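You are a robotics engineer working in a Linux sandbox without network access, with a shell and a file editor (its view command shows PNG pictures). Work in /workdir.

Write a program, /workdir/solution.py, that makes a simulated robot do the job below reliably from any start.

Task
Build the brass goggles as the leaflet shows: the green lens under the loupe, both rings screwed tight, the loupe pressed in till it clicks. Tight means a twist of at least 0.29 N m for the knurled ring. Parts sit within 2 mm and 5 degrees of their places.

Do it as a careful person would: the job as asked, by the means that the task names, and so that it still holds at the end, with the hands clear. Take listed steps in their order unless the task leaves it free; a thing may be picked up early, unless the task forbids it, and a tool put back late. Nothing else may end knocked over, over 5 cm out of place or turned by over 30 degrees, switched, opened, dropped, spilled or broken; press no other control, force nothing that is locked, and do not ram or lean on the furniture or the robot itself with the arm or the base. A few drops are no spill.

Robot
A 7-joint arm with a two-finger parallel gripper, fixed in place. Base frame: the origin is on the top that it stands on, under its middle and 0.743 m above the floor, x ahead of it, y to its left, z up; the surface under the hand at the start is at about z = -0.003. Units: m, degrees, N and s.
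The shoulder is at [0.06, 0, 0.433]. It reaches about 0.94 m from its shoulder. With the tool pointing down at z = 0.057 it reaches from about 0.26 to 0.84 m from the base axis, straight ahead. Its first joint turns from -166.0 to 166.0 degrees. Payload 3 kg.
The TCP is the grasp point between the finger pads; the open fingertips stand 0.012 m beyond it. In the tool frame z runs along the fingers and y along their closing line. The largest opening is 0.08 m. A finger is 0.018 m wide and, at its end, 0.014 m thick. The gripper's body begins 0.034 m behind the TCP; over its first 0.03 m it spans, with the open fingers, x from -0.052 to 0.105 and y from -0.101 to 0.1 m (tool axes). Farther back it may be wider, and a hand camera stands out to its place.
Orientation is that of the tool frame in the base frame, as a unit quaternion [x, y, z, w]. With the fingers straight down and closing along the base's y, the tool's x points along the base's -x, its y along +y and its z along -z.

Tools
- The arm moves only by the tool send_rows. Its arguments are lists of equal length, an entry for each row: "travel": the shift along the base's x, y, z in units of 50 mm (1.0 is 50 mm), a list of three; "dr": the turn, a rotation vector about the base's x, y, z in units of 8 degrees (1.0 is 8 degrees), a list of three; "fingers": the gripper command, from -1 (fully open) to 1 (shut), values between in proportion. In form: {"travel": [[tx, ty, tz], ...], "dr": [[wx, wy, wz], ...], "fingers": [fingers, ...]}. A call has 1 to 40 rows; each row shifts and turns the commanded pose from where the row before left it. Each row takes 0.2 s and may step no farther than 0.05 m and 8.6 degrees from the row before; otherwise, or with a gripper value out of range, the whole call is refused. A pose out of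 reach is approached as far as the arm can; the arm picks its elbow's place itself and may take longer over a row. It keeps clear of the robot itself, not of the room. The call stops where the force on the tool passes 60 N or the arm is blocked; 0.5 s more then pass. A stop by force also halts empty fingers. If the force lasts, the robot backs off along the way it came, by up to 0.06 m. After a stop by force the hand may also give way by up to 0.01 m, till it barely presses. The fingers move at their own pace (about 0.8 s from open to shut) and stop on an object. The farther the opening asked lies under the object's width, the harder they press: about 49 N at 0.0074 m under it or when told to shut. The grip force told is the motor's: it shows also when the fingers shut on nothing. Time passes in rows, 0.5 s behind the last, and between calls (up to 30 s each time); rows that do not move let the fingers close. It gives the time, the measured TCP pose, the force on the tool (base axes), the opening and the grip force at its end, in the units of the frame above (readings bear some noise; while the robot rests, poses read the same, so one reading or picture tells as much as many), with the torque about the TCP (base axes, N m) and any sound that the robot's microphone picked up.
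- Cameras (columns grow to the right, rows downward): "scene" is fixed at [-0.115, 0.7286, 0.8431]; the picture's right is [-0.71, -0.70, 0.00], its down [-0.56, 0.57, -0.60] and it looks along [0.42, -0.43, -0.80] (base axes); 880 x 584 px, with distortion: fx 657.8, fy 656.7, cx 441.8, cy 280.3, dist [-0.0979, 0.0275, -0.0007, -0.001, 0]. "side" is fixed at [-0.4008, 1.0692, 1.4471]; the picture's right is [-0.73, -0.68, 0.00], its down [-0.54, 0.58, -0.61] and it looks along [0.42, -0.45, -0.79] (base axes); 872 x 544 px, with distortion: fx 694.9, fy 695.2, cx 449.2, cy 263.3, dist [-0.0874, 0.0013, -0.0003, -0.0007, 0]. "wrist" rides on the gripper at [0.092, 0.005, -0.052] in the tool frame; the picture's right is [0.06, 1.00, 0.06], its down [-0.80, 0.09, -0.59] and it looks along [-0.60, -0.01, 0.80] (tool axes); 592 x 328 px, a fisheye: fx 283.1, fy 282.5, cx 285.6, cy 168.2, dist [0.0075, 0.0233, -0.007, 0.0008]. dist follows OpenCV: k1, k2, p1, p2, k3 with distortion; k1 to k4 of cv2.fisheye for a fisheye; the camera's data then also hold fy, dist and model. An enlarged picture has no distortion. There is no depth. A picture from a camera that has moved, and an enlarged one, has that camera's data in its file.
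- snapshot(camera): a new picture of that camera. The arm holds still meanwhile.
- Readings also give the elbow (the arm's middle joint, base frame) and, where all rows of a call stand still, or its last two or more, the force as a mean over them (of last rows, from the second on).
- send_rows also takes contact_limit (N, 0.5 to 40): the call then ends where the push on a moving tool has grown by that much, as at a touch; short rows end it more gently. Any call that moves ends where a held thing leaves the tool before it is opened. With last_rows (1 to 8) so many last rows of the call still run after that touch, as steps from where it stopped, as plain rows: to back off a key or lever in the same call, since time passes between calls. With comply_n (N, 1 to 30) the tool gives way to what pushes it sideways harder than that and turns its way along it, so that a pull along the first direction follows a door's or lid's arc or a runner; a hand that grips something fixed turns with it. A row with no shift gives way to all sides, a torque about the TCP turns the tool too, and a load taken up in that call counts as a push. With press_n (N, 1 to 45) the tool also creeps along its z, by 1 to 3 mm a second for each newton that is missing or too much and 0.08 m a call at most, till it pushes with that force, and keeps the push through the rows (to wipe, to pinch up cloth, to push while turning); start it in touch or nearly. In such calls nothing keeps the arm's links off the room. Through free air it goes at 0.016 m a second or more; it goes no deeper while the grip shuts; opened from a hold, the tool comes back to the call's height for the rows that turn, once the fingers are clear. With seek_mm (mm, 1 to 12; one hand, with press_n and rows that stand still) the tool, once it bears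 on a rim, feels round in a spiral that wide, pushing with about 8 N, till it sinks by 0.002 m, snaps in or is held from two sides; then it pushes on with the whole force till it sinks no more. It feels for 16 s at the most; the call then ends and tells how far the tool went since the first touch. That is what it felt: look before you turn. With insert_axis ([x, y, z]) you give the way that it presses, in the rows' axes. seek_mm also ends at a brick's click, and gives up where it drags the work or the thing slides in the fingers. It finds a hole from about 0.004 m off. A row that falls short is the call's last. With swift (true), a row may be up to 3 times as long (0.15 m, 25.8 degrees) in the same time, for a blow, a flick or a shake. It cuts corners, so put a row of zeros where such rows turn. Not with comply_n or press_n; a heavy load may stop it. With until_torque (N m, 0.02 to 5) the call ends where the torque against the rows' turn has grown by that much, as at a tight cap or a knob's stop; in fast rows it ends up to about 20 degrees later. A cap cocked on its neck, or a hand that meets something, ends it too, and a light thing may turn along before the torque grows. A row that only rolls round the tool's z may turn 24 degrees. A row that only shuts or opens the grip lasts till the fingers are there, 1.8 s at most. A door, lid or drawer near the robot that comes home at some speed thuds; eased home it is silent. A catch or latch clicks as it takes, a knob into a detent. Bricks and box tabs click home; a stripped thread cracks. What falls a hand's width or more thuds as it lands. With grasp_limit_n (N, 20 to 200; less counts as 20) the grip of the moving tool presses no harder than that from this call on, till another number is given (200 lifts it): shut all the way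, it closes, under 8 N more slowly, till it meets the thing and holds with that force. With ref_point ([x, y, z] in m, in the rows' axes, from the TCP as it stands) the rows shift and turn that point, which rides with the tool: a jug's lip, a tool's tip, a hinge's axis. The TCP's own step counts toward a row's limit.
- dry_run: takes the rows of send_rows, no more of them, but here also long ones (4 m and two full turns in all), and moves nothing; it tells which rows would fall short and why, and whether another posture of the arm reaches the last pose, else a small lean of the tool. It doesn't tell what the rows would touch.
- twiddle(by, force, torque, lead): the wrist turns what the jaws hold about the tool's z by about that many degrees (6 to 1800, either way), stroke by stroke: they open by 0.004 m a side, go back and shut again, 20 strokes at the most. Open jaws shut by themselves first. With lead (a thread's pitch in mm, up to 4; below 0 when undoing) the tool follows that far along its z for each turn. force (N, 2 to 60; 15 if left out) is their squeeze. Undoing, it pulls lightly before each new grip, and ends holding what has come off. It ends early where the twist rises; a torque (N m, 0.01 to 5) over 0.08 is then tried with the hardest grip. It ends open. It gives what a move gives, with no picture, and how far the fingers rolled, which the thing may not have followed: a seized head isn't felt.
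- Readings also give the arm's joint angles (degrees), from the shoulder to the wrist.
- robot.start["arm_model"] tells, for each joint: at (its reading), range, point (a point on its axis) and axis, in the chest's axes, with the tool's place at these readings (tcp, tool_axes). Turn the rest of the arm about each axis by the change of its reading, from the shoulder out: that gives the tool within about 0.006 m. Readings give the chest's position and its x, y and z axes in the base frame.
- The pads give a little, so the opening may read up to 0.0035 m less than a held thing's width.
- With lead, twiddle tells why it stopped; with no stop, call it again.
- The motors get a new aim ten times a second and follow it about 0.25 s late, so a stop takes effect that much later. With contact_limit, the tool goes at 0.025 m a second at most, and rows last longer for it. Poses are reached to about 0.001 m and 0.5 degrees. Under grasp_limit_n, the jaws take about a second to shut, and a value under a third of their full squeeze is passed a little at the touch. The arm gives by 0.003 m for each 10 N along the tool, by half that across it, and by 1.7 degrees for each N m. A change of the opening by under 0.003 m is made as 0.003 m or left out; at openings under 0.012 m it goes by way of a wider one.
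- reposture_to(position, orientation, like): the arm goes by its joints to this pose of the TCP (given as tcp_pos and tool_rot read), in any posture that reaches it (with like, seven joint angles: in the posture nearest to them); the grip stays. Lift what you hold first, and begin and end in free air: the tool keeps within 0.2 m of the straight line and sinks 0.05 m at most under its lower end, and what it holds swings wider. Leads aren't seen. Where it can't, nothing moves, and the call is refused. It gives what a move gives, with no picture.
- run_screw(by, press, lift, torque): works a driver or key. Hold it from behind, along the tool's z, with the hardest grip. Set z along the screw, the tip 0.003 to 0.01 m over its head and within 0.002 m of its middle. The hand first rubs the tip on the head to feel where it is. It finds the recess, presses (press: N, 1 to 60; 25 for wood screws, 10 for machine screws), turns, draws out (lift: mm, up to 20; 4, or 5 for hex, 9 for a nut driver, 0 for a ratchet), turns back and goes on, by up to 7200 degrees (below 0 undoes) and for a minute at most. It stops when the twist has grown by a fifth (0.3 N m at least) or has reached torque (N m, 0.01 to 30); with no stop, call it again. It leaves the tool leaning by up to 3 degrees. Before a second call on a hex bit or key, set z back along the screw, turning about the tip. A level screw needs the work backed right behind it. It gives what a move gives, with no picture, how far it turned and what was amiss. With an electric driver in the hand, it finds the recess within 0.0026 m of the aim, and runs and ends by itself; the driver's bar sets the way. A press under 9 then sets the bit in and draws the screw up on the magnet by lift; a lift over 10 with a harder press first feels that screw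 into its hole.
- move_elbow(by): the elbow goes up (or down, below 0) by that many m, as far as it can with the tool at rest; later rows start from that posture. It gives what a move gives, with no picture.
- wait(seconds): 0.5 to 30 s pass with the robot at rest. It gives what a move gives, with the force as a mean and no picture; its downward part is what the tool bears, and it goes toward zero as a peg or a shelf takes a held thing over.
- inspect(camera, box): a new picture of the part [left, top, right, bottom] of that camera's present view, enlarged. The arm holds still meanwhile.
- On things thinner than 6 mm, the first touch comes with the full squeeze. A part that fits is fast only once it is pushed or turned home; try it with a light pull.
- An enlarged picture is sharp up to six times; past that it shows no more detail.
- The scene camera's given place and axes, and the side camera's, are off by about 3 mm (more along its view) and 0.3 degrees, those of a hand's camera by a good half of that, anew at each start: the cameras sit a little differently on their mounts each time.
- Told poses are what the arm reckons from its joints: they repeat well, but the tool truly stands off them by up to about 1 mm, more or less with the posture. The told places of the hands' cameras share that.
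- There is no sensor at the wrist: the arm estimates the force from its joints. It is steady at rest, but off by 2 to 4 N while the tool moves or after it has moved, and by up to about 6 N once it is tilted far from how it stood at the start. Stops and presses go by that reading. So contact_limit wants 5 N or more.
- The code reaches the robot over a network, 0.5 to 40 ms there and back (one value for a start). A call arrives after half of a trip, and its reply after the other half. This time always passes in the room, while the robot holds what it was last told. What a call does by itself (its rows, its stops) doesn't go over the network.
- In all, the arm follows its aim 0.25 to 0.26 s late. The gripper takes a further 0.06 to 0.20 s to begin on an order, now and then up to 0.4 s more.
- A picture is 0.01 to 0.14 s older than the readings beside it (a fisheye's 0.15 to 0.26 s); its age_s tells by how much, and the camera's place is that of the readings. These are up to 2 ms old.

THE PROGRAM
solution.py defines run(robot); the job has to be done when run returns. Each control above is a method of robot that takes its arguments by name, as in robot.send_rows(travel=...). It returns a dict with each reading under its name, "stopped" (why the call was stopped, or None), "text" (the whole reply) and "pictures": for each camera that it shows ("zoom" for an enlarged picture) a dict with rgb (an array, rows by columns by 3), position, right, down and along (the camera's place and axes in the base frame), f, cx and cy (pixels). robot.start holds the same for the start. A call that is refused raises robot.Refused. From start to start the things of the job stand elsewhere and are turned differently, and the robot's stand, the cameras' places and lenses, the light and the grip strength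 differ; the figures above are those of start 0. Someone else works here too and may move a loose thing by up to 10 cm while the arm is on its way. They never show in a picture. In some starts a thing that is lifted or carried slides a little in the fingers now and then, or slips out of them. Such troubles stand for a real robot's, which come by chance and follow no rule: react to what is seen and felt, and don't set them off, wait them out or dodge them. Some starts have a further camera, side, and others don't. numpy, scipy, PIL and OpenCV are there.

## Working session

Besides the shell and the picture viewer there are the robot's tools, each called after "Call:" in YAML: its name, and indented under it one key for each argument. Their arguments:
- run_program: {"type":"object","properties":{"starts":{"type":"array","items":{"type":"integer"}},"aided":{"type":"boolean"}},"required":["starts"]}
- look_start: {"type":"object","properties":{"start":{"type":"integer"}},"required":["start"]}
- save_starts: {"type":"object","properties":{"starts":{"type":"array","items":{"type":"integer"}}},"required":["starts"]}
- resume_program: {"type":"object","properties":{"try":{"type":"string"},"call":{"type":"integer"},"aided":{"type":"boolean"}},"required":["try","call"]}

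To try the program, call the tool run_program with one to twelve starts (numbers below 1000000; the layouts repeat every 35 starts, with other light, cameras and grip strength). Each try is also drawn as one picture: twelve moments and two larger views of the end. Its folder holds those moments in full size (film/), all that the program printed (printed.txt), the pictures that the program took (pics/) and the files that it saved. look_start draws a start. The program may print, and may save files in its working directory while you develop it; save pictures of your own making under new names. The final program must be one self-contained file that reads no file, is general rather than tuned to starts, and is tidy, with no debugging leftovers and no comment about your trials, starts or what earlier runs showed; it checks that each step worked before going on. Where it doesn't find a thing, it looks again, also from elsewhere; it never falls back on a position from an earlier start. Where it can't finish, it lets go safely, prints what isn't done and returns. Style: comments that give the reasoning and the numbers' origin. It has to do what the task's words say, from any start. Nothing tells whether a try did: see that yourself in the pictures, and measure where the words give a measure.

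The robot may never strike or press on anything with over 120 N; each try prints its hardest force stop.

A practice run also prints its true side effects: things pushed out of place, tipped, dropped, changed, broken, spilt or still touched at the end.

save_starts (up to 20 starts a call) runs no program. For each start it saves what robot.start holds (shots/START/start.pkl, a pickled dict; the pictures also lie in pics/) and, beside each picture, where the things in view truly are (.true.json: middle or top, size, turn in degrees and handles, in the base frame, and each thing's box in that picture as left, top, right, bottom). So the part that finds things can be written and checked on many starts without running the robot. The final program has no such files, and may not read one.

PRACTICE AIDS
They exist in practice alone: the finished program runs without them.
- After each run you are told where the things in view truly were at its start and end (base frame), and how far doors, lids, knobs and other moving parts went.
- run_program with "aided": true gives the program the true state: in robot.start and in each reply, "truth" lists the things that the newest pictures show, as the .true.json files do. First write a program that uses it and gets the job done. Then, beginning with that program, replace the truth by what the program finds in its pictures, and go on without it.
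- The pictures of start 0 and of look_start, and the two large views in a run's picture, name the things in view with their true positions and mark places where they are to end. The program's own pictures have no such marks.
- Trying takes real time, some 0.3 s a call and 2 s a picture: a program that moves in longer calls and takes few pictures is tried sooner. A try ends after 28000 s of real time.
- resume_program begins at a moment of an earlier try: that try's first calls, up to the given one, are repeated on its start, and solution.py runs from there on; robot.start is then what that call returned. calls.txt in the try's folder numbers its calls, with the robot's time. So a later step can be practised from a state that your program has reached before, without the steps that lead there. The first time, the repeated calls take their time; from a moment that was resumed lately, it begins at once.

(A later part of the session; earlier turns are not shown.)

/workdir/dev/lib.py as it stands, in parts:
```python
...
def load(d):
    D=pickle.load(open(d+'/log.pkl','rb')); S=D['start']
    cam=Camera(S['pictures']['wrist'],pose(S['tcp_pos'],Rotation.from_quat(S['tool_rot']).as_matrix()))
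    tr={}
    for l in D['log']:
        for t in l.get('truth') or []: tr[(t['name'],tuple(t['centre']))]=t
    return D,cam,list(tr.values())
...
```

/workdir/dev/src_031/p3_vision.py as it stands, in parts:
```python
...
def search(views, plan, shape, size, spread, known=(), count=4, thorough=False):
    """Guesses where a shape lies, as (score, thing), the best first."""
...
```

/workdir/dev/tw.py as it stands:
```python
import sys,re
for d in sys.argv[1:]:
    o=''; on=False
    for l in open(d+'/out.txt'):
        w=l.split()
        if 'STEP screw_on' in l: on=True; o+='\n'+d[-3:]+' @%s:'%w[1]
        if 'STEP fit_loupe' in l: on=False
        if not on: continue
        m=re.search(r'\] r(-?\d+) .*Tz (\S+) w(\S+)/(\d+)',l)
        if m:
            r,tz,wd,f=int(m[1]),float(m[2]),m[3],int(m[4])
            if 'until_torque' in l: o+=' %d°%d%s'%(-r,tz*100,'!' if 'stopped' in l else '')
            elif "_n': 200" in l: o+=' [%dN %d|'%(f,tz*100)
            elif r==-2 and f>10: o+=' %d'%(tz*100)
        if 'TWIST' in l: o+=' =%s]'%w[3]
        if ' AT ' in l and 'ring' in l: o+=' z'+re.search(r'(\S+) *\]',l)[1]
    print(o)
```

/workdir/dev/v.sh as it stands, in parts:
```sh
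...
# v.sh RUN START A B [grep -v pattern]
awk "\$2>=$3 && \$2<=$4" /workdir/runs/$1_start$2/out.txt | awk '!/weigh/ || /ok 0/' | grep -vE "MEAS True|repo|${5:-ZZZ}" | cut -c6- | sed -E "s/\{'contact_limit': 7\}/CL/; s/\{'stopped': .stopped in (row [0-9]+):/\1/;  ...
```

```bash
cd /workdir && awk '$2>=316 && $2<=366' runs/031_start323/out.txt | grep -v weigh | cut -c1-200 | sed -E "s/\{'contact_limit': 7\}/CL/" | tr -s ' '
```

```text
1121 317 send t576 [0. 0. 0.] r0 p [320.7 461.5 88.4] F [1.3, -0.2, -0.2] Tz -0.03 w61.1/0 
1123 318 send t578 [ 0. 0. -40.] r-0 CL p [321. 461.7 48.1] F [0.7, 1.0, 1.2] Tz 0.08 w61.1/0 
1123 319 send t579 [0. 0. 0.] r0 p [321.1 461.7 48.2] F [0.8, 1.1, 1.0] Tz 0.08 w58.0/0 
1124 320 send t582 [0. 0. 0.] r85 p [321.4 461.9 48.6] F [0.6, 0.9, 0.3] Tz -0.03 w58.0/0 
1127 321 send t583 [0. 0. 0.] r0 {'grasp_limit_n': 20} p [320.7 461.5 48.5] F [-1.9, 2.4, 0.0] Tz -0.05 w52.2/18 
1146 322 send t589 [ 0. 0. -0.7] r-170 {'until_torque': 0.35} p [321.5 460.8 47.9] F [-0.1, -1.6, -0.5] Tz -0.04 w52.2/18 
1148 323 send t590 [0. 0. 0.] r0 p [321.7 461.3 48.2] F [1.3, 0.6, 0.6] Tz 0.03 w58.2/0 
1150 324 send t595 [0. 0. 0.] r170 p [321.7 461.4 48.6] F [1.2, 0.5, -0.2] Tz -0.05 w58.2/0 
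1153 325 send t596 [0. 0. 0.] r0 {'grasp_limit_n': 20} p [321.2 461. 48.4] F [-0.2, 0.2, 0.5] Tz -0.01 w52.9/16 
1167 326 send t601 [ 0. 0. -0.7] r-170 {'until_torque': 0.35} p [320.9 461.7 47.6] F [0.4, 1.5, 0.6] Tz 0.03 w52.9/17 
1168 327 send t602 [0. 0. 0.] r0 p [321. 461.6 48.8] F [1.2, 0.6, -0.2] Tz 0.03 w58.9/0 
1170 328 send t607 [0. 0. 0.] r170 p [321.1 461.8 48.5] F [1.3, 0.6, -0.8] Tz -0.04 w58.9/0 
1173 329 send t608 [0. 0. 0.] r0 {'grasp_limit_n': 20} p [320.7 461.6 48.3] F [0.7, 0.5, -0.6] Tz -0.06 w52.4/18 
1192 330 send t614 [ 0. 0. -0.7] r-170 {'until_torque': 0.35} p [321.3 461. 47.7] F [-0.6, -1.1, 0.7] Tz -0.04 w52.4/18 
1194 331 send t616 [0. 0. 0.] r0 p [320.5 461.5 48.4] F [0.6, 0.6, 0.7] Tz -0.03 w58.3/0 
1196 332 send t620 [0. 0. 0.] r170 p [321.1 461.5 48.6] F [-0.1, 1.7, 0.5] Tz 0.03 w58.3/0 
1198 333 send t622 [0. 0. 0.] r0 {'grasp_limit_n': 20} p [320.7 461.3 48.4] F [0.0, 1.8, 0.7] Tz 0.03 w52.8/17 
1213 334 send t627 [ 0. 0. -0.7] r-170 {'until_torque': 0.35} p [320.7 461.2 47.9] F [-1.3, -1.7, 1.8] Tz -0.12 w52.8/18 
1214 335 send t628 [0. 0. 0.] r0 p [320.9 461.3 48.7] F [0.3, 0.5, 1.4] Tz -0.1 w58.8/0 
1217 336 send t633 [ 0. 0. -0.] r170 p [321.1 461.5 48.4] F [1.1, 1.0, 0.5] Tz -0.06 w58.8/0 
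1220 337 send t634 [0. 0. 0.] r0 {'grasp_limit_n': 20} p [320.8 461.4 48.4] F [0.7, 0.7, 0.1] Tz -0.03 w52.5/18 
1236 338 send t639 [ 0. 0. -0.7] r-170 {'until_torque': 0.35} p [321.1 461. 48.1] F [1.3, -0.1, 0.5] Tz 0.02 w52.5/18 
1238 339 send t640 [0. 0. 0.] r0 p [320.7 461.9 48.4] F [0.8, 0.9, 0.3] Tz 0.01 w58.5/0 
1240 340 send t646 [ 0. 0. -0.] r170 p [321. 461.8 48.5] F [0.7, 1.5, 1.1] Tz -0.07 w58.5/0 
1243 341 send t647 [0. 0. 0.] r0 {'grasp_limit_n': 20} p [320.7 461.6 48.3] F [-0.1, 0.6, 0.7] Tz -0.05 w52.6/18 
1259 342 send t652 [ 0. 0. -0.7] r-170 {'until_torque': 0.35} p [321.2 461.3 47.4] F [-0.4, 0.3, 0.3] Tz -0.06 w52.6/18 {'stopped': 'stopped in row 22: the torque grew by the amount asked
1260 343 send t653 [0. 0. 0.] r0 p [321.2 461.4 47.4] F [0.6, 0.2, 0.3] Tz -0.04 w58.7/0 
1262 344 send t658 [-0.1 0. -3.6] r169 p [321.2 460.7 43.7] F [1.1, 0.1, 0.3] Tz -0.01 w58.7/0 
1263 345 send t659 [0. 0. 0.] r-1 p [321. 460.8 43.7] F [1.4, 1.0, 0.2] Tz 0.01 w58.7/0 
1263 346 send t659 [0. 0. 0.] r-1 p [321. 460.8 43.6] F [2.3, 0.5, 0.7] Tz 0.06 w58.7/0 
1263 347 send t660 [0. 0. 0.] r-1 p [320.9 460.8 43.6] F [0.9, 1.4, 0.7] Tz 0.1 w58.7/0 
1264 348 send t661 [0. 0. 0.] r-1 p [320.9 460.8 43.6] F [0.4, 1.1, 0.2] Tz 0.03 w58.7/0 
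1264 349 send t662 [0. 0. 0.] r-1 p [320.9 460.8 43.6] F [0.4, 0.2, -0.5] Tz 0.03 w58.7/0 
1267 350 send t663 [0. 0. 0.] r0 {'grasp_limit_n': 200} p [320.8 460.8 43.6] F [0.0, 1.1, 0.0] Tz 0.02 w52.0/37 
1269 351 send t663 [0. 0. 0.] r-2 p [320.9 460.7 43.6] F [1.0, -0.8, 1.7] Tz 0.43 w52.0/37 
1272 352 send t664 [0. 0. 0.] r-2 p [320.9 460.7 43.6] F [2.0, 1.2, 0.9] Tz 0.41 w52.0/37 
1274 353 send t665 [0. 0. 0.] r-2 p [320.9 460.7 43.6] F [1.1, 0.6, 0.0] Tz 0.64 w52.0/37 
1277 354 send t666 [0. 0. 0.] r-2 p [320.9 460.7 43.6] F [1.1, 1.6, 0.7] Tz 0.66 w52.0/37 
1279 355 send t666 [0. 0. 0.] r-2 p [320.9 460.6 43.6] F [1.6, 0.9, 2.1] Tz 0.79 w52.0/37 
1281 356 send t667 [0. 0. 0.] r0 p [320.9 460.6 43.5] F [0.5, 1.2, -0.1] Tz -0.06 w58.9/0 
1281 356 TWIST 0.65
1281 357 send t668 [0. 0. 0.] r0 p [320.9 460.6 43.5] F [0.5, 0.9, 0.1] Tz -0.06 w58.9/0 
1282 358 send t670 [ 0. 0. 50.] r0 p [321.1 460.8 93.1] F [1.1, 0.4, 0.5] Tz -0.1 w58.9/0 
1282 359 send t671 [0. 0. 0.] r0 p [321.1 460.8 93. ] F [1.0, 0.2, 0.7] Tz -0.1 w80.0/0 
1292 365 FIT#61 0.82 goggle frame [319.7 422. -5.8] tilt0.0 yaw-91.8 d [-0.7 -0.1 -0. ] r [ 0. 0. -0.8] s1.031
1292 365 MEAS True 0.82 frame
1295 365 FIT#62 0.77 knurled ring [320.8 461.1 27.7] tilt0.1 yaw-0.0 d [-0.3 -0.2 -0. ] r [-0.1 0.1 -0. ] s1.031
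1296 365 FIT#63 0.51 knurled ring [321.1 461. 45.7] tilt177.8 yaw-0.0 d [-0. -0.1 -1.5] r [0.7 2.1 0. ] s1.031
1296 365 MEAS True 0.77 second ring
1296 365 AT second ring True [ 0.1 -0.1 -0. ] tilt0.1
1296 365 STEP fit_loupe
1296 365 STEP stand_loupe
1298 365 SETBACK the hand finds no room there
1298 365 STEP lay_out loupe
```

```bash
cd /workdir && cat dev/dbg.py | head -90; sed -n 340,346p runs/031_start323/calls.txt | cut -c1-600; python dev/tw.py runs/031_start3* runs/028_start3* runs/027_start3* | grep -v '^$' | cut -c1-170
```

```text
# ---- development only -------------------------------------------------------------
import sys, pickle, time, traceback, os
np.set_printoptions(suppress=True,precision=1,linewidth=220)
class DBG: out=None; fits=[]; n=0; rec=[]; t0=time.time(); calls=0; weigh=None; pilot=None; cam=None
def log(*a):
    if DBG.out: print('%4d %3d'%(time.time()-DBG.t0,DBG.calls),*a,file=DBG.out,flush=True)
def _draw(view,things,others=()):
    im=view.rgb[:,:,::-1].astype(np.uint8).copy()
    for t in things:
        for u in visible_edges(view,t,others)[2]: cv2.circle(im,(int(u[0]*16),int(u[1]*16)),14,(255,255,0),-1,cv2.LINE_AA,4)
    return im
def tstr(t): return '%s %s tilt%.1f yaw%.1f'%(t.shape.name,t.pose[:3,3]/MM,angle_between(t.pose[:3,2],Z),bearing(t.pose[:3,0]))
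_fit=fit
def fit(views,guess,spread,others=(),*a,**k):
    share,t=_fit(views,guess,spread,others,*a,**k); DBG.n+=1; DBG.best=max(getattr(DBG,'best',0),share)
    log('FIT#%d %.2f'%(DBG.n,share),tstr(t),'d',(t.middle-guess.middle)/MM,'r',turn_between(guess.pose,t.pose),'s%.3f'%t.size)
    for i,v in enumerate(views): cv2.imwrite('f%03d_%d.jpg'%(DBG.n,i),_draw(v,[t],others),[1,85])
    return share,t
_meas=Scout.measure
def _m(self,name,*a,**k):
    DBG.best=0; r=_meas(self,name,*a,**k); log('MEAS',bool(r),'%.2f'%DBG.best,name); return r
Scout.measure=_m
_pl=plausible
def plausible(*a):
    r=_pl(*a)
    if not r: log('IMPLAUSIBLE',tstr(a[1]))
    return r
_cal=calibrate
def calibrate(camera,*a):
    share,t=_cal(camera,*a); log('CAL %.2f'%share,tstr(t),'s%.4f'%t.size,camera.error[:3,3]/MM,10*turn_between(pose(),camera.error)); return share,t
_search=search
def search(views,plan,shape,*a,**k):
    G=_search(views,plan,shape,*a,**k); log('SEARCH',shape.name,' '.join('%.2f%s'%(s,(g.middle/MM).astype(int)) for s,g in G[:4]))
    t=getattr(plan,'tint',None)
    if t is not None: cv2.imwrite('plan%d.jpg'%DBG.calls,(np.exp(np.dstack([-t[...,1],0*t[...,0],t[...,0]]))*110).clip(0,255).astype(np.uint8))
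    return G
_room=Room.__init__
def _r(self,hub,level,cloud,*a):
    _room(self,hub,level,cloud,*a); im=cv2.applyColorMap((np.sqrt(self.heights.clip(0)/.35)*255).clip(0,255).astype(np.uint8),cv2.COLORMAP_TURBO)
    for t in (DBG.pilot.things.values() if DBG.pilot else ()):
        ij=((carried(t.pose,t.shape.edges[:,:3]*t.scale)-self.corner)/self.CELL).round().astype(int); im[ij[:,0],ij[:,1]]=255
    cv2.imwrite('room.png',im); pickle.dump((hub,level,cloud),open('room.pkl','wb')); log('ROOM',len(cloud))
Room.__init__=_r
_weigh=Pilot.weigh
def _w(self,goals,*a,**k):
    DBG.pilot=self; DBG.weigh=(goals,*a); t=time.time(); r=_weigh(self,goals,*a,**k); c=r[0]; i=c.argmin()
    if len(goals)>1: log('weigh %d ok %d best %.1f tilt %.0f q'%(len(goals),np.isfinite(c).sum(),c[i],angle_between(goals[i,:3,2],-Z)),r[1][i].astype(int),'%.1fs'%(time.time()-t))
    return r
Pilot.weigh=_w
def _state():
    p=DBG.pilot; f=lambda t:t and (t.shape.name,t.pose,t.size)
    return dict(things={k:f(t) for k,t in p.things.items()},held=f(p.held),posture=p.arm.posture,opening=p.arm.opening,err=DBG.cam.error,cast=DBG.scout.cast,weigh=DBG.weigh)
def _sb(self,*a):
    Exception.__init__(self,*a)
    if DBG.pilot and DBG.pilot.things: log('SETBACK',*a); pickle.dump(_state(),open('sb%d.pkl'%DBG.calls,'wb'))
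def _wrapstep(n):
    g=getattr(Builder,n)
    def f(self,*a):
        DBG.cam=self.scout.camera; DBG.scout=self.scout; DBG.pilot=self.pilot; log('STEP',n,*a); pickle.dump(_state(),open('st%d.pkl'%DBG.calls,'wb')); return g(self,*a)
    setattr(Builder,n,f)
for _n in('survey','mount','screw_on','stand_loupe','fit_loupe','withdraw','lay_out','make_room','put_down'): _wrapstep(_n)
_lies=Builder.lies_at
def _l(self,name,seat,within):
    r=_lies(self,name,seat,within); off=self.things['frame'].local(self.things[name].pose[:3,3])-seat
    if length(off)<15: log('AT',name,r,off,'tilt%.1f'%angle_between(self.things[name].pose[:3,2],Z))
    return r
Builder.lies_at=_l
Setback.__init__=_sb
_rec=Builder.recover
def _rc(self):
    e=sys.exc_info()[1]
    if not isinstance(e,Setback): log('BUG',traceback.format_exc())
    return _rec(self)
Builder.recover=_rc
_ti=Builder.tighten
def _t(self,*a):
    r=_ti(self,*a); log('TWIST %.2f'%r); return r
Builder.tighten=_t
class Proxy:
    def __init__(s,r): s.r=r; s.start=r.start; s.Refused=r.Refused
    def __getattr__(s,name):
        def f(**k):
            try: r=getattr(s.r,name)(**k)
            except s.Refused as e: log('REFUSED',name,e); pickle.dump((name,k,str(e)),DBG.rec); raise
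            DBG.calls+=1; pickle.dump((name,k,dict(r,pictures={a:dict(p,rgb=cv2.imencode('.png',p['rgb'])[1]) for a,p in (r.get('pictures') or {}).items()})),DBG.rec); DBG.rec.flush()
            if name in('send_rows','twiddle','reposture_to') and (name!='reposture_to' or r['stopped'] or DBG.pilot.held):
                extra={a:b for a,b in r.items() if a not in('text','pictures','truth','tcp_pos','tool_rot','force','wrist_torque','gripper_width','finger_force','joint angles','elbow','chest position','chest axes','time_s','mean force') and b is not None and not a.startswith(('joints al','stopped in'))}
                log(name[:4],'t%.0f'%r['time_s'],('%s r%.0f'%(np.sum(k['travel'],0)*50,np.sum(k['dr'],0)[2]*8)) if 'travel' in k else '',{a:b for a,b in k.items() if np.isscalar(b)} or '','p',np.array(r['tcp_pos'])/MM,'F',r['force'],'Tz',r['wrist_torque'][2],'w%.1f/%.0f'%(r['gripper_width']/MM,r['finger_force']),('heard\': \''+extra.pop('heard')+"'" if 'heard' in extra else ''),str(extra).replace('the force on the tool changed by as much as was asked','TOUCH').split('; the commanded')[0][:150] if extra else '')
            return r
340 645.5 s send_rows
341 646.6 s send_rows
342 651.8 s send_rows
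343 652.9 s send_rows
344 657.8 s send_rows
345 658.6 s send_rows
346 659.3 s send_rows
319 @239: z-0.1 170°-13 170°-18 170°-13 170°-14 170°0 170°-12 170°-7! [59N -9| 37 48 60 =0.64] z0.2
319 @322: z0.2 170°-15 170°-4 170°-16 170°-20 170°-14 170°-15 170°-15 170°-7! [60N -6| 37 33 32 42 44 74 =0.61] z0.3
320 @266: z-0.8 170°15! [57N 19| 17 15 25 24 18 26 25 18 21 31 28 23 19 34 =0.05] 170°27 [57N 36| 35 42 30 22 28 36 34 16 27 21 36 36 34 19 =0.09] 170°22 170°24 [57N 26| 
320 @430: z-0.9 170°45 [57N 43| 46 38 44 35 31 40 27 39 19 16 27 28 38 37 =0.11] 170°38 [57N 26| 39 32 51 40 26 32 28 24 28 33 37 30 30 27 =0.11] 170°35 [57N 35| 37 37 24
321 @212: z-0.2 170°17 170°-6 170°-2 170°1 170°-3 170°9 170°-22! [66N 11| 21 88 =0.59] z-0.
321 @291: z0.1 170°2 170°-6 170°20 170°2 170°0 170°1 170°-2 170°-19! [66N -8| 61 80 102 =0.74] z0.3
322 @199: z-0.6 170°-14 170°-14 170°-6 170°-10 170°6 170°11 170°3! [50N 3| 25 25 45 62 78 =0.64] z-0.3
322 @279: z-0.6 170°-2 170°-4 170°-16 170°-16 170°-5 170°-13 170°-18! [50N 2| 56 49 64 =0.61] z-0.1
323 @203: z-0.4 170°-6 170°-6 170°2 170°-4 170°10 170°41 [38N -2| 35 48 60 74 =0.67] z-0.
323 @284: z-0.5 170°-4 170°3 170°-4 170°-12 170°2 170°-6! [37N 2| 43 41 64 66 79 =0.65] z-0.
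324 @186: z-0.2 170°3 170°-8 170°10 170°10 170°4 170°-12 170°3! [34N -3| 26 43 64 85 =0.57] z-0.2
324 @269: z-0.2 170°5 170°2 170°6 170°11 170°-1 170°23 [34N -2| -6 4 4 5 10 2 8 14 5 7 3 12 13 14 =0.08] 170°-22! [33N -2| 26 59 85 =0.59] z-0.4
325 @237: z0.3 170°3 170°-6 170°4 170°8 170°-2 170°23 [32N 2| -1 16 11 6 5 2 9 22 13 12 5 5 0 16 =0.14] 170°-7 170°-12! [33N 10| 44 60 62 63 74 =0.57] z-0.2
325 @343: z-0.1 170°-10 170°6 170°-3 170°1 170°8 170°-4 170°-13 170°-24! [33N -5| 48 65 70 =0.65] z-0.5
327 @291: z-0.9 170°-7 170°13 170°0 170°13 170°2 170°-5! [48N 12| 47 78 72 83 =0.65] z0.3
327 @370: z-0.6 170°9 170°6 170°7 170°4 170°0 170°-26! [47N -13| 30 77 95 =0.64] z0.3
328 @196: z-0.7 170°-6 170°1 170°7 170°-8 170°-9 170°-1 170°-25! [57N -1| 12 47 61 59 =0.60] z-0.6
328 @277: z-0.3 170°-6 170°-1 170°5 170°1 170°4 170°4 170°-5! [58N 4| 18 46 50 65 80 =0.57] z0.
329 @292:
329 @303: z0.4 170°-7 170°6 170°-3 170°-5 170°-6 170°-3 170°-1 170°-18! [47N -6| 41 50 55 =0.55] z-0.
329 @408: z0.5 170°-13 170°-2 170°-13 170°4 170°-4 170°-6 170°-6 170°-33! [47N -7| 43 51 63 =0.62] z0.1
307 @202: z0.2 170°11 170°-11 170°-2 170°1 170°0 170°7 170°-11 170°-10! [32N 12| 48 64 73 82 =0.64] z-0.2
307 @287: z0.9 170°10 170°-10 170°0 170°14! [32N -3| 4 10 0 5 20 -7 7 6 13 3 0 -14 7 -3 =0.05] 170°11 170°9 170°6 170°-31! [32N 11| 68 83 =0.58] z0.6
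308 @206: z0.2 170°8 170°12 170°2 170°-6 170°6 170°0 170°-16 170°0! [61N 7| 35 50 44 56 56 106 =0.86] z-0.1
308 @296: z0.2 170°-3 170°-8 170°-5 170°13 170°10 170°-5 170°0 170°-7! [61N 8| 53 70 79 =0.65] z-0.
311 @239: z0.6 170°-3 170°3 170°-4 170°-16 170°0 170°-6 170°-6 170°-14! [30N -9| 33 54 71 =0.65] z-0.4
311 @326: z0.8 170°-8 170°-12 170°3 170°0 170°-1 170°-5 170°-10 170°-33! [30N 7| 49 68 61 =0.57] z0.6
312 @211: z-0.7 170°9 170°1 170°-1 170°0 170°-4 170°-1 170°-14! [61N -8| 47 77 =0.58] z-0.4
312 @290: z-0.3 170°-1 170°-9 170°-1 170°-2 170°11 170°-3 170°-12! [60N -5| 22 53 52 76 =0.65] z0.2
313 @225: z-0. 170°-8 170°-10 170°3 170°1 170°1 170°1 170°7 170°-10! [51N 11| 47 62 49 63 66 78 =0.60] z-0.1
313 @312: z-0. 170°-1 170°5 170°1 170°-9 170°-2 170°1 170°4 170°2! [51N -8| 25 54 48 59 84 =0.58] z-0.2
314 @210: z-0.9 170°1 170°-9 170°7 170°-2 170°4 170°-16! [35N -2| 23 56 69 74 =0.62] z-0.1
314 @287: z-0.8 170°-16 170°-11 170°-17 170°2 170°-17 170°-7! [34N -14| 14 19 14 1 -3 32 66 =0.56] z-0.1
315 @215: z-0.5 170°15 170°9 170°4 170°1 170°3 170°5 170°-14! [54N -3| 22 25 37 47 50 63 75 =0.59] z-0.2
315 @299: z-0.6 170°-1 170°-8 170°-4 170°-2 170°-3 170°-1 170°8! [53N 11| 36 72 74 =0.57] z0.
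317 @215: z-0.1 170°-4 170°-6 170°0 170°-9 170°-2 170°6 170°-16! [51N -2| 32 27 28 36 51 68 89 =0.70] z-0.7
317 @299: z0.2 170°9 170°-1 170°-4 170°3 170°0 170°4 170°-24! [52N 0| 37 43 50 66 =0.61] z0.
318 @296: z0.1 170°12 170°13 170°2 170°-6 170°-1 170°8 170°-13! [66N 25| 44 49 53 48 59 70 70 78 85 =0.57] z-0.2
318 @380:
318 @388: z-0.1 170°10 170°25! [66N 16| 21 15 18 14 10 12 14 10 17 19 12 19 16 7 =0.01] 170°11 170°14 170°14 170°13 170°-2 170°-16! [67N 18| 44 81 90 97 =0.71] z0.
300 @197: z-0.7 170°-8 170°-1 170°-6 170°-7 170°-13 170°-6! [38N 8| 46 70 60 90 =0.68] z-0.2
300 @277: z0.1 170°13 170°-12 170°-7 170°-6 170°-4 170°-4! [38N -2| 39 45 50 57 79 =0.66] z0.6
301 @227: z0.1 170°7 170°3 170°-2 170°12! [45N 2| -1 -8 -3 -7 -7 -10 -2 4 5 1 2 6 14 19 =0.06] 170°-2 170°-2 170°-5 170°1! [46N -10| 7 59 71 78 =0.72] z-0.
301 @334: z0.7 170°3 170°8 170°8 170°15 170°2 170°16 170°12 170°-27! [46N 2| 25 40 70 74 =0.56] z0.1
302 @203: z-0.7 170°-12 170°-18 170°-13 170°-6 170°-15 170°-8 170°-20! [60N -22| 12 36 53 59 =0.65] z-0.
302 @286: z-0.8 170°-16 170°-12 170°-14 170°-3 170°-19 170°-6 170°-24! [60N -5| 48 52 28 40 49 70 =0.57] z0.1
303 @214: z-0.1 170°-9 170°-6 170°-12 170°2 170°-2 170°-6 170°-23! [44N 1| 13 71 73 91 =0.80] z0.2
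303 @293: z-0.5 170°1 170°11 170°-25 170°1 170°0 170°-7 170°-25! [44N -10| 14 34 47 41 50 81 =0.68] z-0.2
304 @252: z0.5 170°16 170°3 170°21 170°24 [63N -1| 3 12 12 7 11 11 2 0 12 13 13 17 10 6 =0.06] 170°8 170°8 170°17 170°-13! [63N 2| 33 51 62 77 =0.58] z-0.3
304 @360: z0.4 170°6 170°8 170°4 170°13 170°-4 170°18 170°12 170°-7! [63N 28| 35 59 64 77 76 =0.56] z-0.2
305 @274: z0.5 170°-1 170°6 170°4 170°1 170°1 170°2 170°2 170°-3! [36N 2| 57 78 83 =0.65] z0.1
305 @358: z0.6 170°6 170°-15 170°19 170°15 170°23 [36N 14| 9 8 2 -4 -9 -7 2 1 3 -3 5 6 0 1 =0.00] 170°-1 170°1 170°3! [36N -3| 30 60 71 70 =0.67] z0.5
306 @206: z-1.2 170°-9 170°-10 170°-6 170°-11! [45N -14| -7 -12 -1 -7 -8 3 -13 -2 0 11 -6 -3 -3 -5 =0.13] 170°-3 170°-56! [46N -12| 16 66 65 =0.57] z-0.2
306 @306:
306 @313: z-1.2 170°-3 170°9 170°-18 170°10 170°-7 170°-52! [46N -11| 34 101 =0.89] z0.2
309 @208: z0.6 170°-1 170°3 170°-9 170°-16 170°-7 170°-13! [56N 3| 19 23 12 8 0 2 1 -8 -10 2 11 8 23 12 =0.15] 170°1 170°5! [55N 0| 46 44 53 78 =0.58] z0.2
309 @313: z0.2 170°-6 170°2 170°-13 170°7 170°16 170°5 170°-2 170°-5! [55N -8| 41 40 66 =0.56] z0.4
310 @189: z-1. 170°14 170°10 170°14 170°6 170°-6 170°13! [60N 20| 13 10 24 0 15 31 23 28 25 50 55 50 69 75 =0.40] [59N -10| 53 56 69 88 =0.62] z-0.1
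310 @288: z-1. 170°1 170°12 170°-4 170°6 170°0 170°-34! [60N 13| 52 98 =0.81] z0.5
326 @193: z-0.5 170°0 170°-7 170°-6 170°-16 170°-13 170°-4 170°-46! [37N -10| 35 67 87 =0.74] z-0.3
326 @273: z-0.4 170°-2 170°8 170°-6 170°-10 170°-8 170°-1 170°-10! [37N 1| 70 75 104 =0.77] z0.3
```

```bash
cd /workdir && cat > dev/y1.py <<'E'
import sys,pickle,numpy as np,re
from scipy.spatial.transform import Rotation as R
def recs(d):
    f=open(d+'/rec.pkl','rb')
    while True:
        try: x=pickle.load(f)
        except EOFError: return
        yield x
for d in sys.argv[1:]:
    prev=None; n=0; show=0; o=''
    for x in recs(d):
        if not isinstance(x,tuple) or len(x)!=3 or not isinstance(x[2],dict): continue
        name,k,r=x; n+=1
        if 'tool_rot' not in r: continue
        rot=R.from_quat(r['tool_rot'])
        a=np.degrees((rot*prev.inv()).as_rotvec()[2]) if prev is not None else 0
        prev=rot
        if 'until_torque' in k and r['stopped']:
            row=int(re.search(r'row (\d+)',r['stopped'])[1]); per=-k['dr'][0][2]*8
            print(d[-3:],n,'row',row,'cmd %.0f..%.0f'%((row-1)*per,row*per),'turned %.1f'%-a,'Tz',r['wrist_torque'][2],end=' '); show=1
            if len(sys.argv)==2: print(r['text'])
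        elif show:
            print('open: %.1f'%-a,'Tz',r['wrist_torque'][2]); show=0
E
python dev/y1.py runs/031_start323; python dev/y1.py runs/031_start3* runs/027_start3* 
```

```text
323 342 row 22 cmd 162..170 turned 169.0 Tz -0.06 time_s: 651.8
tcp_pos: [0.3212, 0.4613, 0.0474]
tool_rot: [0.928, -0.373, -0.001, 0.0]
force: [-0.4, 0.3, 0.3]
wrist_torque: [-0.13, -0.04, -0.06]
gripper_width: 0.0526
finger_force: 17.9
joint angles: [44.8, 43.9, 11.5, 122.8, -30.1, 15.9, -54.0]
elbow: [0.2449, 0.2071, 0.604]
joints allow a turn about the tool's z of: [240.0, -180.0]
chest position: [0.0001, 0.0, 0.433]
chest axes: [[1.0, 0.0, 0.0], [0.0, 1.0, 0.0], [0.0, 0.0, 1.0]]
stopped in row 22: the torque grew by the amount asked; the commanded pose is now the measured one
open: -0.0 Tz -0.04
319 301 row 22 cmd 162..170 turned 168.7 Tz -0.07 open: -0.0 Tz -0.07
319 385 row 3 cmd 15..23 turned 17.4 Tz -0.07 open: -0.2 Tz -0.16
320 302 row 12 cmd 85..93 turned 77.0 Tz 0.15 open: -0.0 Tz 0.17
320 410 row 11 cmd 77..85 turned 72.7 Tz 0.08 open: -0.5 Tz 0.28
320 569 row 21 cmd 155..162 turned 146.8 Tz 0.11 open: -0.0 Tz 0.38
321 271 row 20 cmd 147..155 turned 145.2 Tz -0.22 open: -0.3 Tz -0.02
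321 354 row 3 cmd 15..23 turned 12.8 Tz -0.19 open: -0.5 Tz -0.04
322 256 row 3 cmd 15..23 turned 17.7 Tz 0.03 open: -0.5 Tz 0.03
322 336 row 5 cmd 31..39 turned 23.4 Tz -0.18 open: -0.5 Tz -0.17
323 342 row 22 cmd 162..170 turned 169.0 Tz -0.06 open: -0.0 Tz -0.04
324 247 row 22 cmd 162..170 turned 167.3 Tz 0.03 open: -0.5 Tz -0.04
324 348 row 20 cmd 147..155 turned 139.5 Tz -0.22 open: -0.5 Tz -0.1
325 320 row 3 cmd 15..23 turned 10.0 Tz -0.12 open: -0.5 Tz 0.01
325 408 row 7 cmd 46..54 turned 44.7 Tz -0.24 open: -0.5 Tz -0.13
327 348 row 10 cmd 70..77 turned 68.8 Tz -0.05 open: -0.6 Tz 0.05
327 428 row 11 cmd 77..85 turned 72.1 Tz -0.26 open: -1.0 Tz 0.09
328 255 row 15 cmd 108..116 turned 107.6 Tz -0.25 open: -0.6 Tz -0.12
328 335 row 14 cmd 100..108 turned 97.9 Tz -0.05 open: -0.0 Tz 0.06
329 387 row 5 cmd 31..39 turned 27.0 Tz -0.18 open: -0.6 Tz 0.0
329 474 row 6 cmd 39..46 turned 33.0 Tz -0.33 open: -0.5 Tz 0.04
300 255 row 22 cmd 162..170 turned 167.4 Tz -0.06 open: -0.5 Tz 0.1
300 332 row 22 cmd 162..170 turned 169.8 Tz -0.04 open: -0.0 Tz -0.12
301 274 row 22 cmd 162..170 turned 169.1 Tz 0.12 open: -0.0 Tz 0.08
301 312 row 4 cmd 23..31 turned 21.9 Tz 0.01 open: -0.2 Tz 0.15
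301 397 row 7 cmd 46..54 turned 42.5 Tz -0.27 open: -0.4 Tz 0.0
302 264 row 3 cmd 15..23 turned 18.8 Tz -0.2 open: -0.0 Tz -0.18
302 345 row 4 cmd 23..31 turned 15.3 Tz -0.24 open: 0.1 Tz -0.2
303 271 row 19 cmd 139..147 turned 129.3 Tz -0.23 open: -0.5 Tz 0.06
303 352 row 17 cmd 124..131 turned 118.6 Tz -0.25 open: 0.0 Tz -0.12
304 338 row 13 cmd 93..100 turned 84.6 Tz -0.13 open: -0.6 Tz 0.07
304 426 row 17 cmd 124..131 turned 118.9 Tz -0.07 open: -0.0 Tz 0.03
305 337 row 20 cmd 147..155 turned 140.1 Tz -0.03 open: -0.0 Tz 0.07
305 443 row 17 cmd 124..131 turned 123.6 Tz 0.03 open: -0.0 Tz 0.02
306 255 row 10 cmd 70..77 turned 66.2 Tz -0.11 open: -0.0 Tz -0.08
306 285 row 22 cmd 162..170 turned 159.6 Tz -0.57 open: -0.9 Tz -0.14
306 386 row 13 cmd 93..100 turned 85.5 Tz -0.52 open: -1.0 Tz -0.03
309 261 row 6 cmd 39..46 turned 37.9 Tz -0.13 open: -0.0 Tz -0.11
309 291 row 17 cmd 124..131 turned 125.5 Tz 0.05 open: -0.0 Tz 0.06
309 376 row 4 cmd 23..31 turned 15.3 Tz -0.05 open: -0.5 Tz -0.03
310 244 row 10 cmd 70..77 turned 71.6 Tz 0.13 open: -0.0 Tz 0.16
310 343 row 14 cmd 100..108 turned 95.6 Tz -0.34 open: -0.4 Tz 0.17
326 252 row 18 cmd 131..139 turned 124.5 Tz -0.46 open: -1.0 Tz -0.09
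326 332 row 12 cmd 85..93 turned 83.8 Tz -0.1 open: -0.1 Tz 0.01
```

```bash
cd /workdir
cp solution.py dev/solution_031_debug.py
cat > solution.py <<'E'
def run(robot):
    r = robot.snapshot(camera="scene")
    for t in r.get("truth", []):
        if "ring" in str(t.get("name")): print(t)
E
```

```text
(no output)
```

Call:
resume_program:
  try: "031_start323"
  call: 341
  aided: true

```text
start 323: the program ran to its end; ended at 647 s after 1 calls; force stops 0; side effects: gg ring is still touched; gg ring was turned back after it was tightened; picture: runs/032_start323/film.png
truly, at the start (base frame, m): red lens middle [0.438, 0.36, 0.003], turned -18.0 degrees; lens guard middle [0.286, 0.587, 0.0], turned 65.0 degrees; green lens middle [0.21, 0.467, 0.003], turned 95.0 degrees; lens guard middle [0.409, 0.639, 0.0], turned 33.0 degrees; knurled ring middle [0.391, 0.053, 0.004], turned 118.0 degrees; knurled ring middle [0.4, 0.211, 0.004], turned -156.0 degrees; clip-on loupe middle [0.33, 0.155, 0.005], turned -39.0 degrees; goggle frame middle [0.323, 0.422, 0.02], turned -91.0 degrees
truly, at the end (base frame, m): red lens middle [0.321, 0.461, 0.034], turned -2.0 degrees; lens guard middle [0.321, 0.461, 0.039], turned 23.0 degrees; green lens middle [0.319, 0.383, 0.034], turned 76.0 degrees; lens guard middle [0.319, 0.383, 0.039], turned 68.0 degrees; knurled ring middle [0.319, 0.383, 0.038], turned -144.0 degrees; knurled ring middle [0.321, 0.461, 0.039], turned 97.0 degrees; clip-on loupe middle [0.33, 0.155, 0.005], turned -39.0 degrees; goggle frame middle [0.323, 0.422, 0.02], turned -92.0 degrees; leaflet middle [0.631, 0.507, 0.133], turned -90.0 degrees
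{'name': 'knurled ring', 'centre': [0.319, 0.383, 0.038], 'size': [0.053, 0.053, 0.02], 'yaw': -144.0, 'tilt': 0, 'foot_top_z': [0.028, 0.048]}
{'name': 'knurled ring', 'centre': [0.321, 0.461, 0.039], 'size': [0.053, 0.053, 0.02], 'yaw': 97.0, 'tilt': 0, 'foot_top_z': [0.029, 0.049]}
```

```bash
cd /workdir && cat > dev/y2.py <<'E'
# y2.py RUNDIR A B : solution.py that repeats calls A+1..B and prints the rings' true yaw after each move
import sys,pickle
f=open(sys.argv[1]+'/rec.pkl','rb'); C=[]
while True:
    try: x=pickle.load(f)
    except EOFError: break
    if isinstance(x,tuple) and len(x)==3 and isinstance(x[2],dict): C.append((x[0],x[1]))
a,b=int(sys.argv[2]),int(sys.argv[3])
import numpy as np
def plain(v): return np.asarray(v).tolist() if not isinstance(v,str) else v
calls=[(i+1,n,{p:plain(v) for p,v in k.items()}) for i,(n,k) in enumerate(C)][a:b]
open('solution.py','w').write('CALLS=%r\n'%calls+'''
def yaws(robot):
    return [t["yaw"] for t in robot.snapshot(camera="scene")["truth"] if "ring" in t["name"] or "frame" in t["name"]]
def run(robot):
    last=yaws(robot); print(last)
    for i,n,k in CALLS:
        r=getattr(robot,n)(**k)
        if n=="send_rows" and r["tcp_pos"][2]<0.11:
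            y=yaws(robot)
            if y!=last: print(i,y,r["wrist_torque"][2],r["stopped"] or "")
            last=y
''')
E
python dev/y2.py runs/031_start323 261 341; grep -c . runs/031_start323/calls.txt; sed -n 260,264p runs/031_start323/calls.txt
```

```text
490
260 487.1 s send_rows
261 488.4 s send_rows
262 493.3 s send_rows
263 494.4 s send_rows
264 499.4 s send_rows
```

Call:
resume_program:
  try: "031_start323"
  call: 261
  aided: true

```text
start 323: the program ran to its end; ended at 632 s after 136 calls; force stops 0; side effects: gg ring is still touched; picture: runs/033_start323/film.png
truly, at the start (base frame, m): red lens middle [0.438, 0.36, 0.003], turned -18.0 degrees; lens guard middle [0.286, 0.587, 0.0], turned 65.0 degrees; green lens middle [0.21, 0.467, 0.003], turned 95.0 degrees; lens guard middle [0.409, 0.639, 0.0], turned 33.0 degrees; knurled ring middle [0.391, 0.053, 0.004], turned 118.0 degrees; knurled ring middle [0.4, 0.211, 0.004], turned -156.0 degrees; clip-on loupe middle [0.33, 0.155, 0.005], turned -39.0 degrees; goggle frame middle [0.323, 0.422, 0.02], turned -91.0 degrees
truly, at the end (base frame, m): red lens middle [0.321, 0.461, 0.034], turned 5.0 degrees; lens guard middle [0.321, 0.461, 0.039], turned 27.0 degrees; green lens middle [0.318, 0.383, 0.034], turned 74.0 degrees; lens guard middle [0.319, 0.384, 0.039], turned 30.0 degrees; knurled ring middle [0.319, 0.383, 0.038], turned -177.0 degrees; knurled ring middle [0.321, 0.461, 0.039], turned 95.0 degrees; clip-on loupe middle [0.33, 0.155, 0.005], turned -39.0 degrees; goggle frame middle [0.323, 0.422, 0.02], turned -92.0 degrees; leaflet middle [0.631, 0.507, 0.133], turned -90.0 degrees
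[-2.0, -156.0, -91.0]
262 [-171.0, -156.0, -92.0] 0.36 
270 [-171.0, -156.0, -91.0] -0.02 
271 [-172.0, -156.0, -92.0] 0.44 
272 [-174.0, -156.0, -92.0] 0.46 
273 [-176.0, -156.0, -92.0] 0.61 
274 [-177.0, -156.0, -92.0] 0.72 
302 [-177.0, -130.0, -92.0] -0.03 
303 [-177.0, -133.0, -91.0] 0.04 
321 [-177.0, -134.0, -91.0] -0.05 
322 [-177.0, 56.0, -92.0] 0.01 
326 [-177.0, -114.0, -92.0] 0.06 
330 [-177.0, 76.0, -91.0] 0.0 
333 [-177.0, 75.0, -92.0] 0.05 
334 [-177.0, -95.0, -91.0] 0.01 
338 [-177.0, 95.0, -92.0] -0.1
```

```bash
cd /workdir && cat > solution.py <<'E'
def run(robot):
    pass
E
awk '$2>=300 && $2<=317' runs/031_start323/out.txt | grep -v -e weigh -e MEAS | cut -c1-200 | sed -E "s/\{'contact_limit': 7\}/CL/" | tr -s ' '
```

```text
1092 301 FIT#57 0.83 knurled ring [322.4 459.7 66.4] tilt0.1 yaw18.1 d [ 0.3 0. -0.5] r [-0. -0. 0.] s1.031
1094 302 send t550 [ 0.4 1.1 -19. ] r-0 CL p [322.3 461.9 64.2] F [0.9, 0.9, -1.2] Tz -0.15 w52.4/38 
1099 303 send t553 [ 0. 0. -16.4] r0 CL p [320.9 461.5 48.3] F [1.0, 0.4, 0.3] Tz -0.07 w52.0/36 {'stopped': "stopped in row 11: TOUCH
1101 304 send t554 [ 0.6 -0.1 -0.7] r0 p [321. 461.5 48.4] F [-2.4, -1.3, 4.1] Tz -0.09 w52.0/36 
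1102 305 send t555 [ 0.6 -0.1 -0.7] r0 p [321. 461.5 48.4] F [-3.4, 0.3, 3.6] Tz -0.09 w52.0/36 
1104 306 send t556 [-1. 0.2 1.4] r0 p [321. 461.5 48.4] F [-1.8, -0.4, 1.1] Tz -0.07 w52.0/36 
1105 307 send t557 [0. 0. 0.] r0 p [322.4 461.6 48.3] F [0.9, 0.1, 1.3] Tz -0.04 w62.1/0 
1106 308 send t558 [ 0. 0. 50.] r0 p [322.5 461.2 97.7] F [0.7, 0.7, 1.4] Tz 0.11 w62.1/0 
1106 309 send t559 [0. 0. 0.] r0 p [322.5 461.2 97.7] F [0.8, 0.9, 1.2] Tz 0.11 w80.0/0 
1115 315 FIT#58 0.78 goggle frame [320.4 422.1 -5.8] tilt0.0 yaw-90.9 d [0.5 0.6 0.1] r [0. 0. 0.7] s1.031
1117 315 FIT#59 0.78 knurled ring [321. 461.4 32. ] tilt0.2 yaw18.2 d [-0.1 -0.5 -0.8] r [ 0.1 -0.2 -0. ] s1.031
1118 315 FIT#60 0.55 knurled ring [321.2 461.2 50.2] tilt178.6 yaw18.2 d [ 0. -0. -1.4] r [ 1.2 0.9 -0. ] s1.031
1118 315 AT second ring True [-0.1 -0. -0.5] tilt0.2
1121 317 send t576 [0. 0. 0.] r0 p [320.7 461.5 88.4] F [1.3, -0.2, -0.2] Tz -0.03 w61.1/0 
```

Call:
resume_program:
  try: "031_start323"
  call: 319

```text
start 323: the program ran to its end; ended at 579 s after 0 calls; force stops 0; side effects: the hand isn't clear of gg guard; gg ring was turned back after it was tightened; picture: runs/034_start323/film.png
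truly, at the start (base frame, m): red lens middle [0.438, 0.36, 0.003], turned -18.0 degrees; lens guard middle [0.286, 0.587, 0.0], turned 65.0 degrees; green lens middle [0.21, 0.467, 0.003], turned 95.0 degrees; lens guard middle [0.409, 0.639, 0.0], turned 33.0 degrees; knurled ring middle [0.391, 0.053, 0.004], turned 118.0 degrees; knurled ring middle [0.4, 0.211, 0.004], turned -156.0 degrees; clip-on loupe middle [0.33, 0.155, 0.005], turned -39.0 degrees; goggle frame middle [0.323, 0.422, 0.02], turned -91.0 degrees
truly, at the end (base frame, m): red lens middle [0.321, 0.461, 0.034], turned -2.0 degrees; lens guard middle [0.321, 0.461, 0.039], turned 24.0 degrees; green lens middle [0.32, 0.383, 0.034], turned 77.0 degrees; lens guard middle [0.32, 0.383, 0.039], turned 69.0 degrees; knurled ring middle [0.32, 0.383, 0.038], turned -143.0 degrees; knurled ring middle [0.321, 0.461, 0.042], turned -133.0 degrees; clip-on loupe middle [0.33, 0.155, 0.005], turned -39.0 degrees; goggle frame middle [0.323, 0.422, 0.02], turned -91.0 degrees; leaflet middle [0.631, 0.507, 0.133], turned -90.0 degrees
```

Call:
resume_program:
  try: "031_start323"
  call: 274

```text
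start 323: the program ran to its end; ended at 508 s after 0 calls; force stops 0; side effects: gg ring is still touched; picture: runs/035_start323/film.png
truly, at the start (base frame, m): red lens middle [0.438, 0.36, 0.003], turned -18.0 degrees; lens guard middle [0.286, 0.587, 0.0], turned 65.0 degrees; green lens middle [0.21, 0.467, 0.003], turned 95.0 degrees; lens guard middle [0.409, 0.639, 0.0], turned 33.0 degrees; knurled ring middle [0.391, 0.053, 0.004], turned 118.0 degrees; knurled ring middle [0.4, 0.211, 0.004], turned -156.0 degrees; clip-on loupe middle [0.33, 0.155, 0.005], turned -39.0 degrees; goggle frame middle [0.323, 0.422, 0.02], turned -91.0 degrees
truly, at the end (base frame, m): red lens middle [0.321, 0.461, 0.034], turned 3.0 degrees; lens guard middle [0.322, 0.462, 0.039], turned 28.0 degrees; green lens middle [0.319, 0.383, 0.034], turned 73.0 degrees; lens guard middle [0.319, 0.383, 0.039], turned 30.0 degrees; knurled ring middle [0.319, 0.383, 0.038], turned -177.0 degrees; knurled ring middle [0.4, 0.211, 0.004], turned -156.0 degrees; clip-on loupe middle [0.33, 0.155, 0.005], turned -39.0 degrees; goggle frame middle [0.323, 0.422, 0.02], turned -92.0 degrees; leaflet middle [0.631, 0.507, 0.133], turned -90.0 degrees
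```

Call:
resume_program:
  try: "031_start323"
  call: 284

```text
start 323: the program ran to its end; ended at 521 s after 0 calls; force stops 0; side effects: none; picture: runs/036_start323/film.png
truly, at the start (base frame, m): red lens middle [0.438, 0.36, 0.003], turned -18.0 degrees; lens guard middle [0.286, 0.587, 0.0], turned 65.0 degrees; green lens middle [0.21, 0.467, 0.003], turned 95.0 degrees; lens guard middle [0.409, 0.639, 0.0], turned 33.0 degrees; knurled ring middle [0.391, 0.053, 0.004], turned 118.0 degrees; knurled ring middle [0.4, 0.211, 0.004], turned -156.0 degrees; clip-on loupe middle [0.33, 0.155, 0.005], turned -39.0 degrees; goggle frame middle [0.323, 0.422, 0.02], turned -91.0 degrees
truly, at the end (base frame, m): red lens middle [0.321, 0.461, 0.034], turned 3.0 degrees; lens guard middle [0.322, 0.462, 0.039], turned 28.0 degrees; green lens middle [0.319, 0.383, 0.034], turned 73.0 degrees; lens guard middle [0.319, 0.383, 0.039], turned 30.0 degrees; knurled ring middle [0.319, 0.383, 0.038], turned -177.0 degrees; knurled ring middle [0.4, 0.211, 0.004], turned -156.0 degrees; clip-on loupe middle [0.33, 0.155, 0.005], turned -39.0 degrees; goggle frame middle [0.323, 0.422, 0.02], turned -92.0 degrees; leaflet middle [0.631, 0.507, 0.133], turned -90.0 degrees
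```

Call:
resume_program:
  try: "031_start323"
  call: 306

```text
start 323: the program ran to its end; ended at 555 s after 0 calls; force stops 0; side effects: gg ring is still touched; picture: runs/037_start323/film.png
truly, at the start (base frame, m): red lens middle [0.438, 0.36, 0.003], turned -18.0 degrees; lens guard middle [0.286, 0.587, 0.0], turned 65.0 degrees; green lens middle [0.21, 0.467, 0.003], turned 95.0 degrees; lens guard middle [0.409, 0.639, 0.0], turned 33.0 degrees; knurled ring middle [0.391, 0.053, 0.004], turned 118.0 degrees; knurled ring middle [0.4, 0.211, 0.004], turned -156.0 degrees; clip-on loupe middle [0.33, 0.155, 0.005], turned -39.0 degrees; goggle frame middle [0.323, 0.422, 0.02], turned -91.0 degrees
truly, at the end (base frame, m): red lens middle [0.321, 0.462, 0.034], turned -4.0 degrees; lens guard middle [0.321, 0.461, 0.039], turned 24.0 degrees; green lens middle [0.32, 0.383, 0.034], turned 77.0 degrees; lens guard middle [0.32, 0.384, 0.039], turned 30.0 degrees; knurled ring middle [0.32, 0.383, 0.038], turned -177.0 degrees; knurled ring middle [0.321, 0.462, 0.042], turned -135.0 degrees; clip-on loupe middle [0.33, 0.155, 0.005], turned -39.0 degrees; goggle frame middle [0.323, 0.422, 0.02], turned -91.0 degrees; leaflet middle [0.631, 0.507, 0.133], turned -90.0 degrees
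```

```bash
cd /workdir && cat > dev/y3.py <<'E'
import sys,pickle,numpy as np
from scipy.spatial.transform import Rotation as R
np.set_printoptions(suppress=True,precision=2,linewidth=200)
f=open(sys.argv[1]+'/rec.pkl','rb'); C=[]
while True:
    try: x=pickle.load(f)
    except EOFError: break
    if isinstance(x,tuple) and len(x)==3 and isinstance(x[2],dict): C.append(x)
for i,(n,k,r) in list(enumerate(C,1))[int(sys.argv[2])-1:int(sys.argv[3])]:
    if 'tool_rot' in r and n not in('inspect','snapshot','wait'):
        m=R.from_quat(r['tool_rot']).as_matrix()
        print(i,n[:6],np.array(r['tcp_pos'])*1e3,'y',m[:,1],'z',m[:,2],r['force'],r['wrist_torque'],r.get('heard'))
E
python dev/y3.py runs/031_start323 292 320
```

```text
292 send_r [400.1 210.7  49.9] y [-0.99 -0.14 -0.  ] z [-0.  0. -1.] [1.0, -0.5, -0.1] [-0.01, 0.1, 0.0] None
295 repost [401.1 210.2 110.1] y [-0.99 -0.14  0.  ] z [-0.    0.01 -1.  ] [0.6, -0.2, -0.2] [-0.02, 0.05, 0.03] None
296 repost [322.  459.7 109.7] y [-0.84 -0.55 -0.  ] z [ 0.  0. -1.] [1.6, 0.8, 0.1] [-0.15, 0.05, -0.02] None
297 repost [322.5 458.9  82.8] y [-0.84 -0.55 -0.  ] z [ 0.  0. -1.] [0.9, 0.0, 1.5] [-0.04, 0.05, -0.01] None
302 send_r [322.3 461.9  64.2] y [-0.84 -0.55 -0.  ] z [ 0.  0. -1.] [0.9, 0.9, -1.2] [-0.09, 0.09, -0.15] None
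303 send_r [320.9 461.5  48.3] y [-0.84 -0.55  0.  ] z [-0. -0. -1.] [1.0, 0.4, 0.3] [0.0, 0.09, -0.07] None
304 send_r [321.  461.5  48.4] y [-0.84 -0.55  0.  ] z [-0. -0. -1.] [-2.4, -1.3, 4.1] [-0.01, 0.14, -0.09] None
305 send_r [321.  461.5  48.4] y [-0.84 -0.55  0.  ] z [-0. -0. -1.] [-3.4, 0.3, 3.6] [-0.02, 0.18, -0.09] None
306 send_r [321.  461.5  48.4] y [-0.84 -0.55  0.  ] z [-0. -0. -1.] [-1.8, -0.4, 1.1] [0.02, 0.16, -0.07] None
307 send_r [322.4 461.6  48.3] y [-0.84 -0.55  0.  ] z [-0. -0. -1.] [0.9, 0.1, 1.3] [0.07, 0.08, -0.04] None
308 send_r [322.5 461.2  97.7] y [-0.84 -0.55  0.  ] z [-0. -0. -1.] [0.7, 0.7, 1.4] [-0.07, 0.12, 0.11] None
309 send_r [322.5 461.2  97.7] y [-0.84 -0.55  0.  ] z [-0. -0. -1.] [0.8, 0.9, 1.2] [-0.08, 0.12, 0.11] None
310 repost [318.7 477.6 117.9] y [-0.87 -0.5   0.  ] z [-0.04  0.07 -1.  ] [0.5, 0.3, 1.1] [-0.03, 0.05, -0.08] None
313 repost [311.6 447.4 117.9] y [ 0.97 -0.26  0.  ] z [-0.02 -0.08 -1.  ] [0.9, -0.7, 0.5] [-0.01, 0.13, -0.09] None
316 repost [320.7 461.5  88.4] y [ 0.65 -0.76  0.  ] z [ 0. -0. -1.] [1.3, -0.1, 0.0] [-0.03, 0.23, -0.02] None
317 send_r [320.7 461.5  88.4] y [ 0.65 -0.76  0.  ] z [ 0. -0. -1.] [1.3, -0.2, -0.2] [-0.02, 0.22, -0.03] None
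318 send_r [321.  461.7  48.1] y [ 0.65 -0.76  0.  ] z [ 0. -0. -1.] [0.7, 1.0, 1.2] [-0.1, -0.02, 0.08] None
319 send_r [321.1 461.7  48.2] y [ 0.65 -0.76  0.  ] z [ 0. -0. -1.] [0.8, 1.1, 1.0] [-0.11, -0.01, 0.08] None
320 send_r [321.4 461.9  48.6] y [0.82 0.57 0.  ] z [ 0.  0. -1.] [0.6, 0.9, 0.3] [-0.13, 0.08, -0.03] None
```

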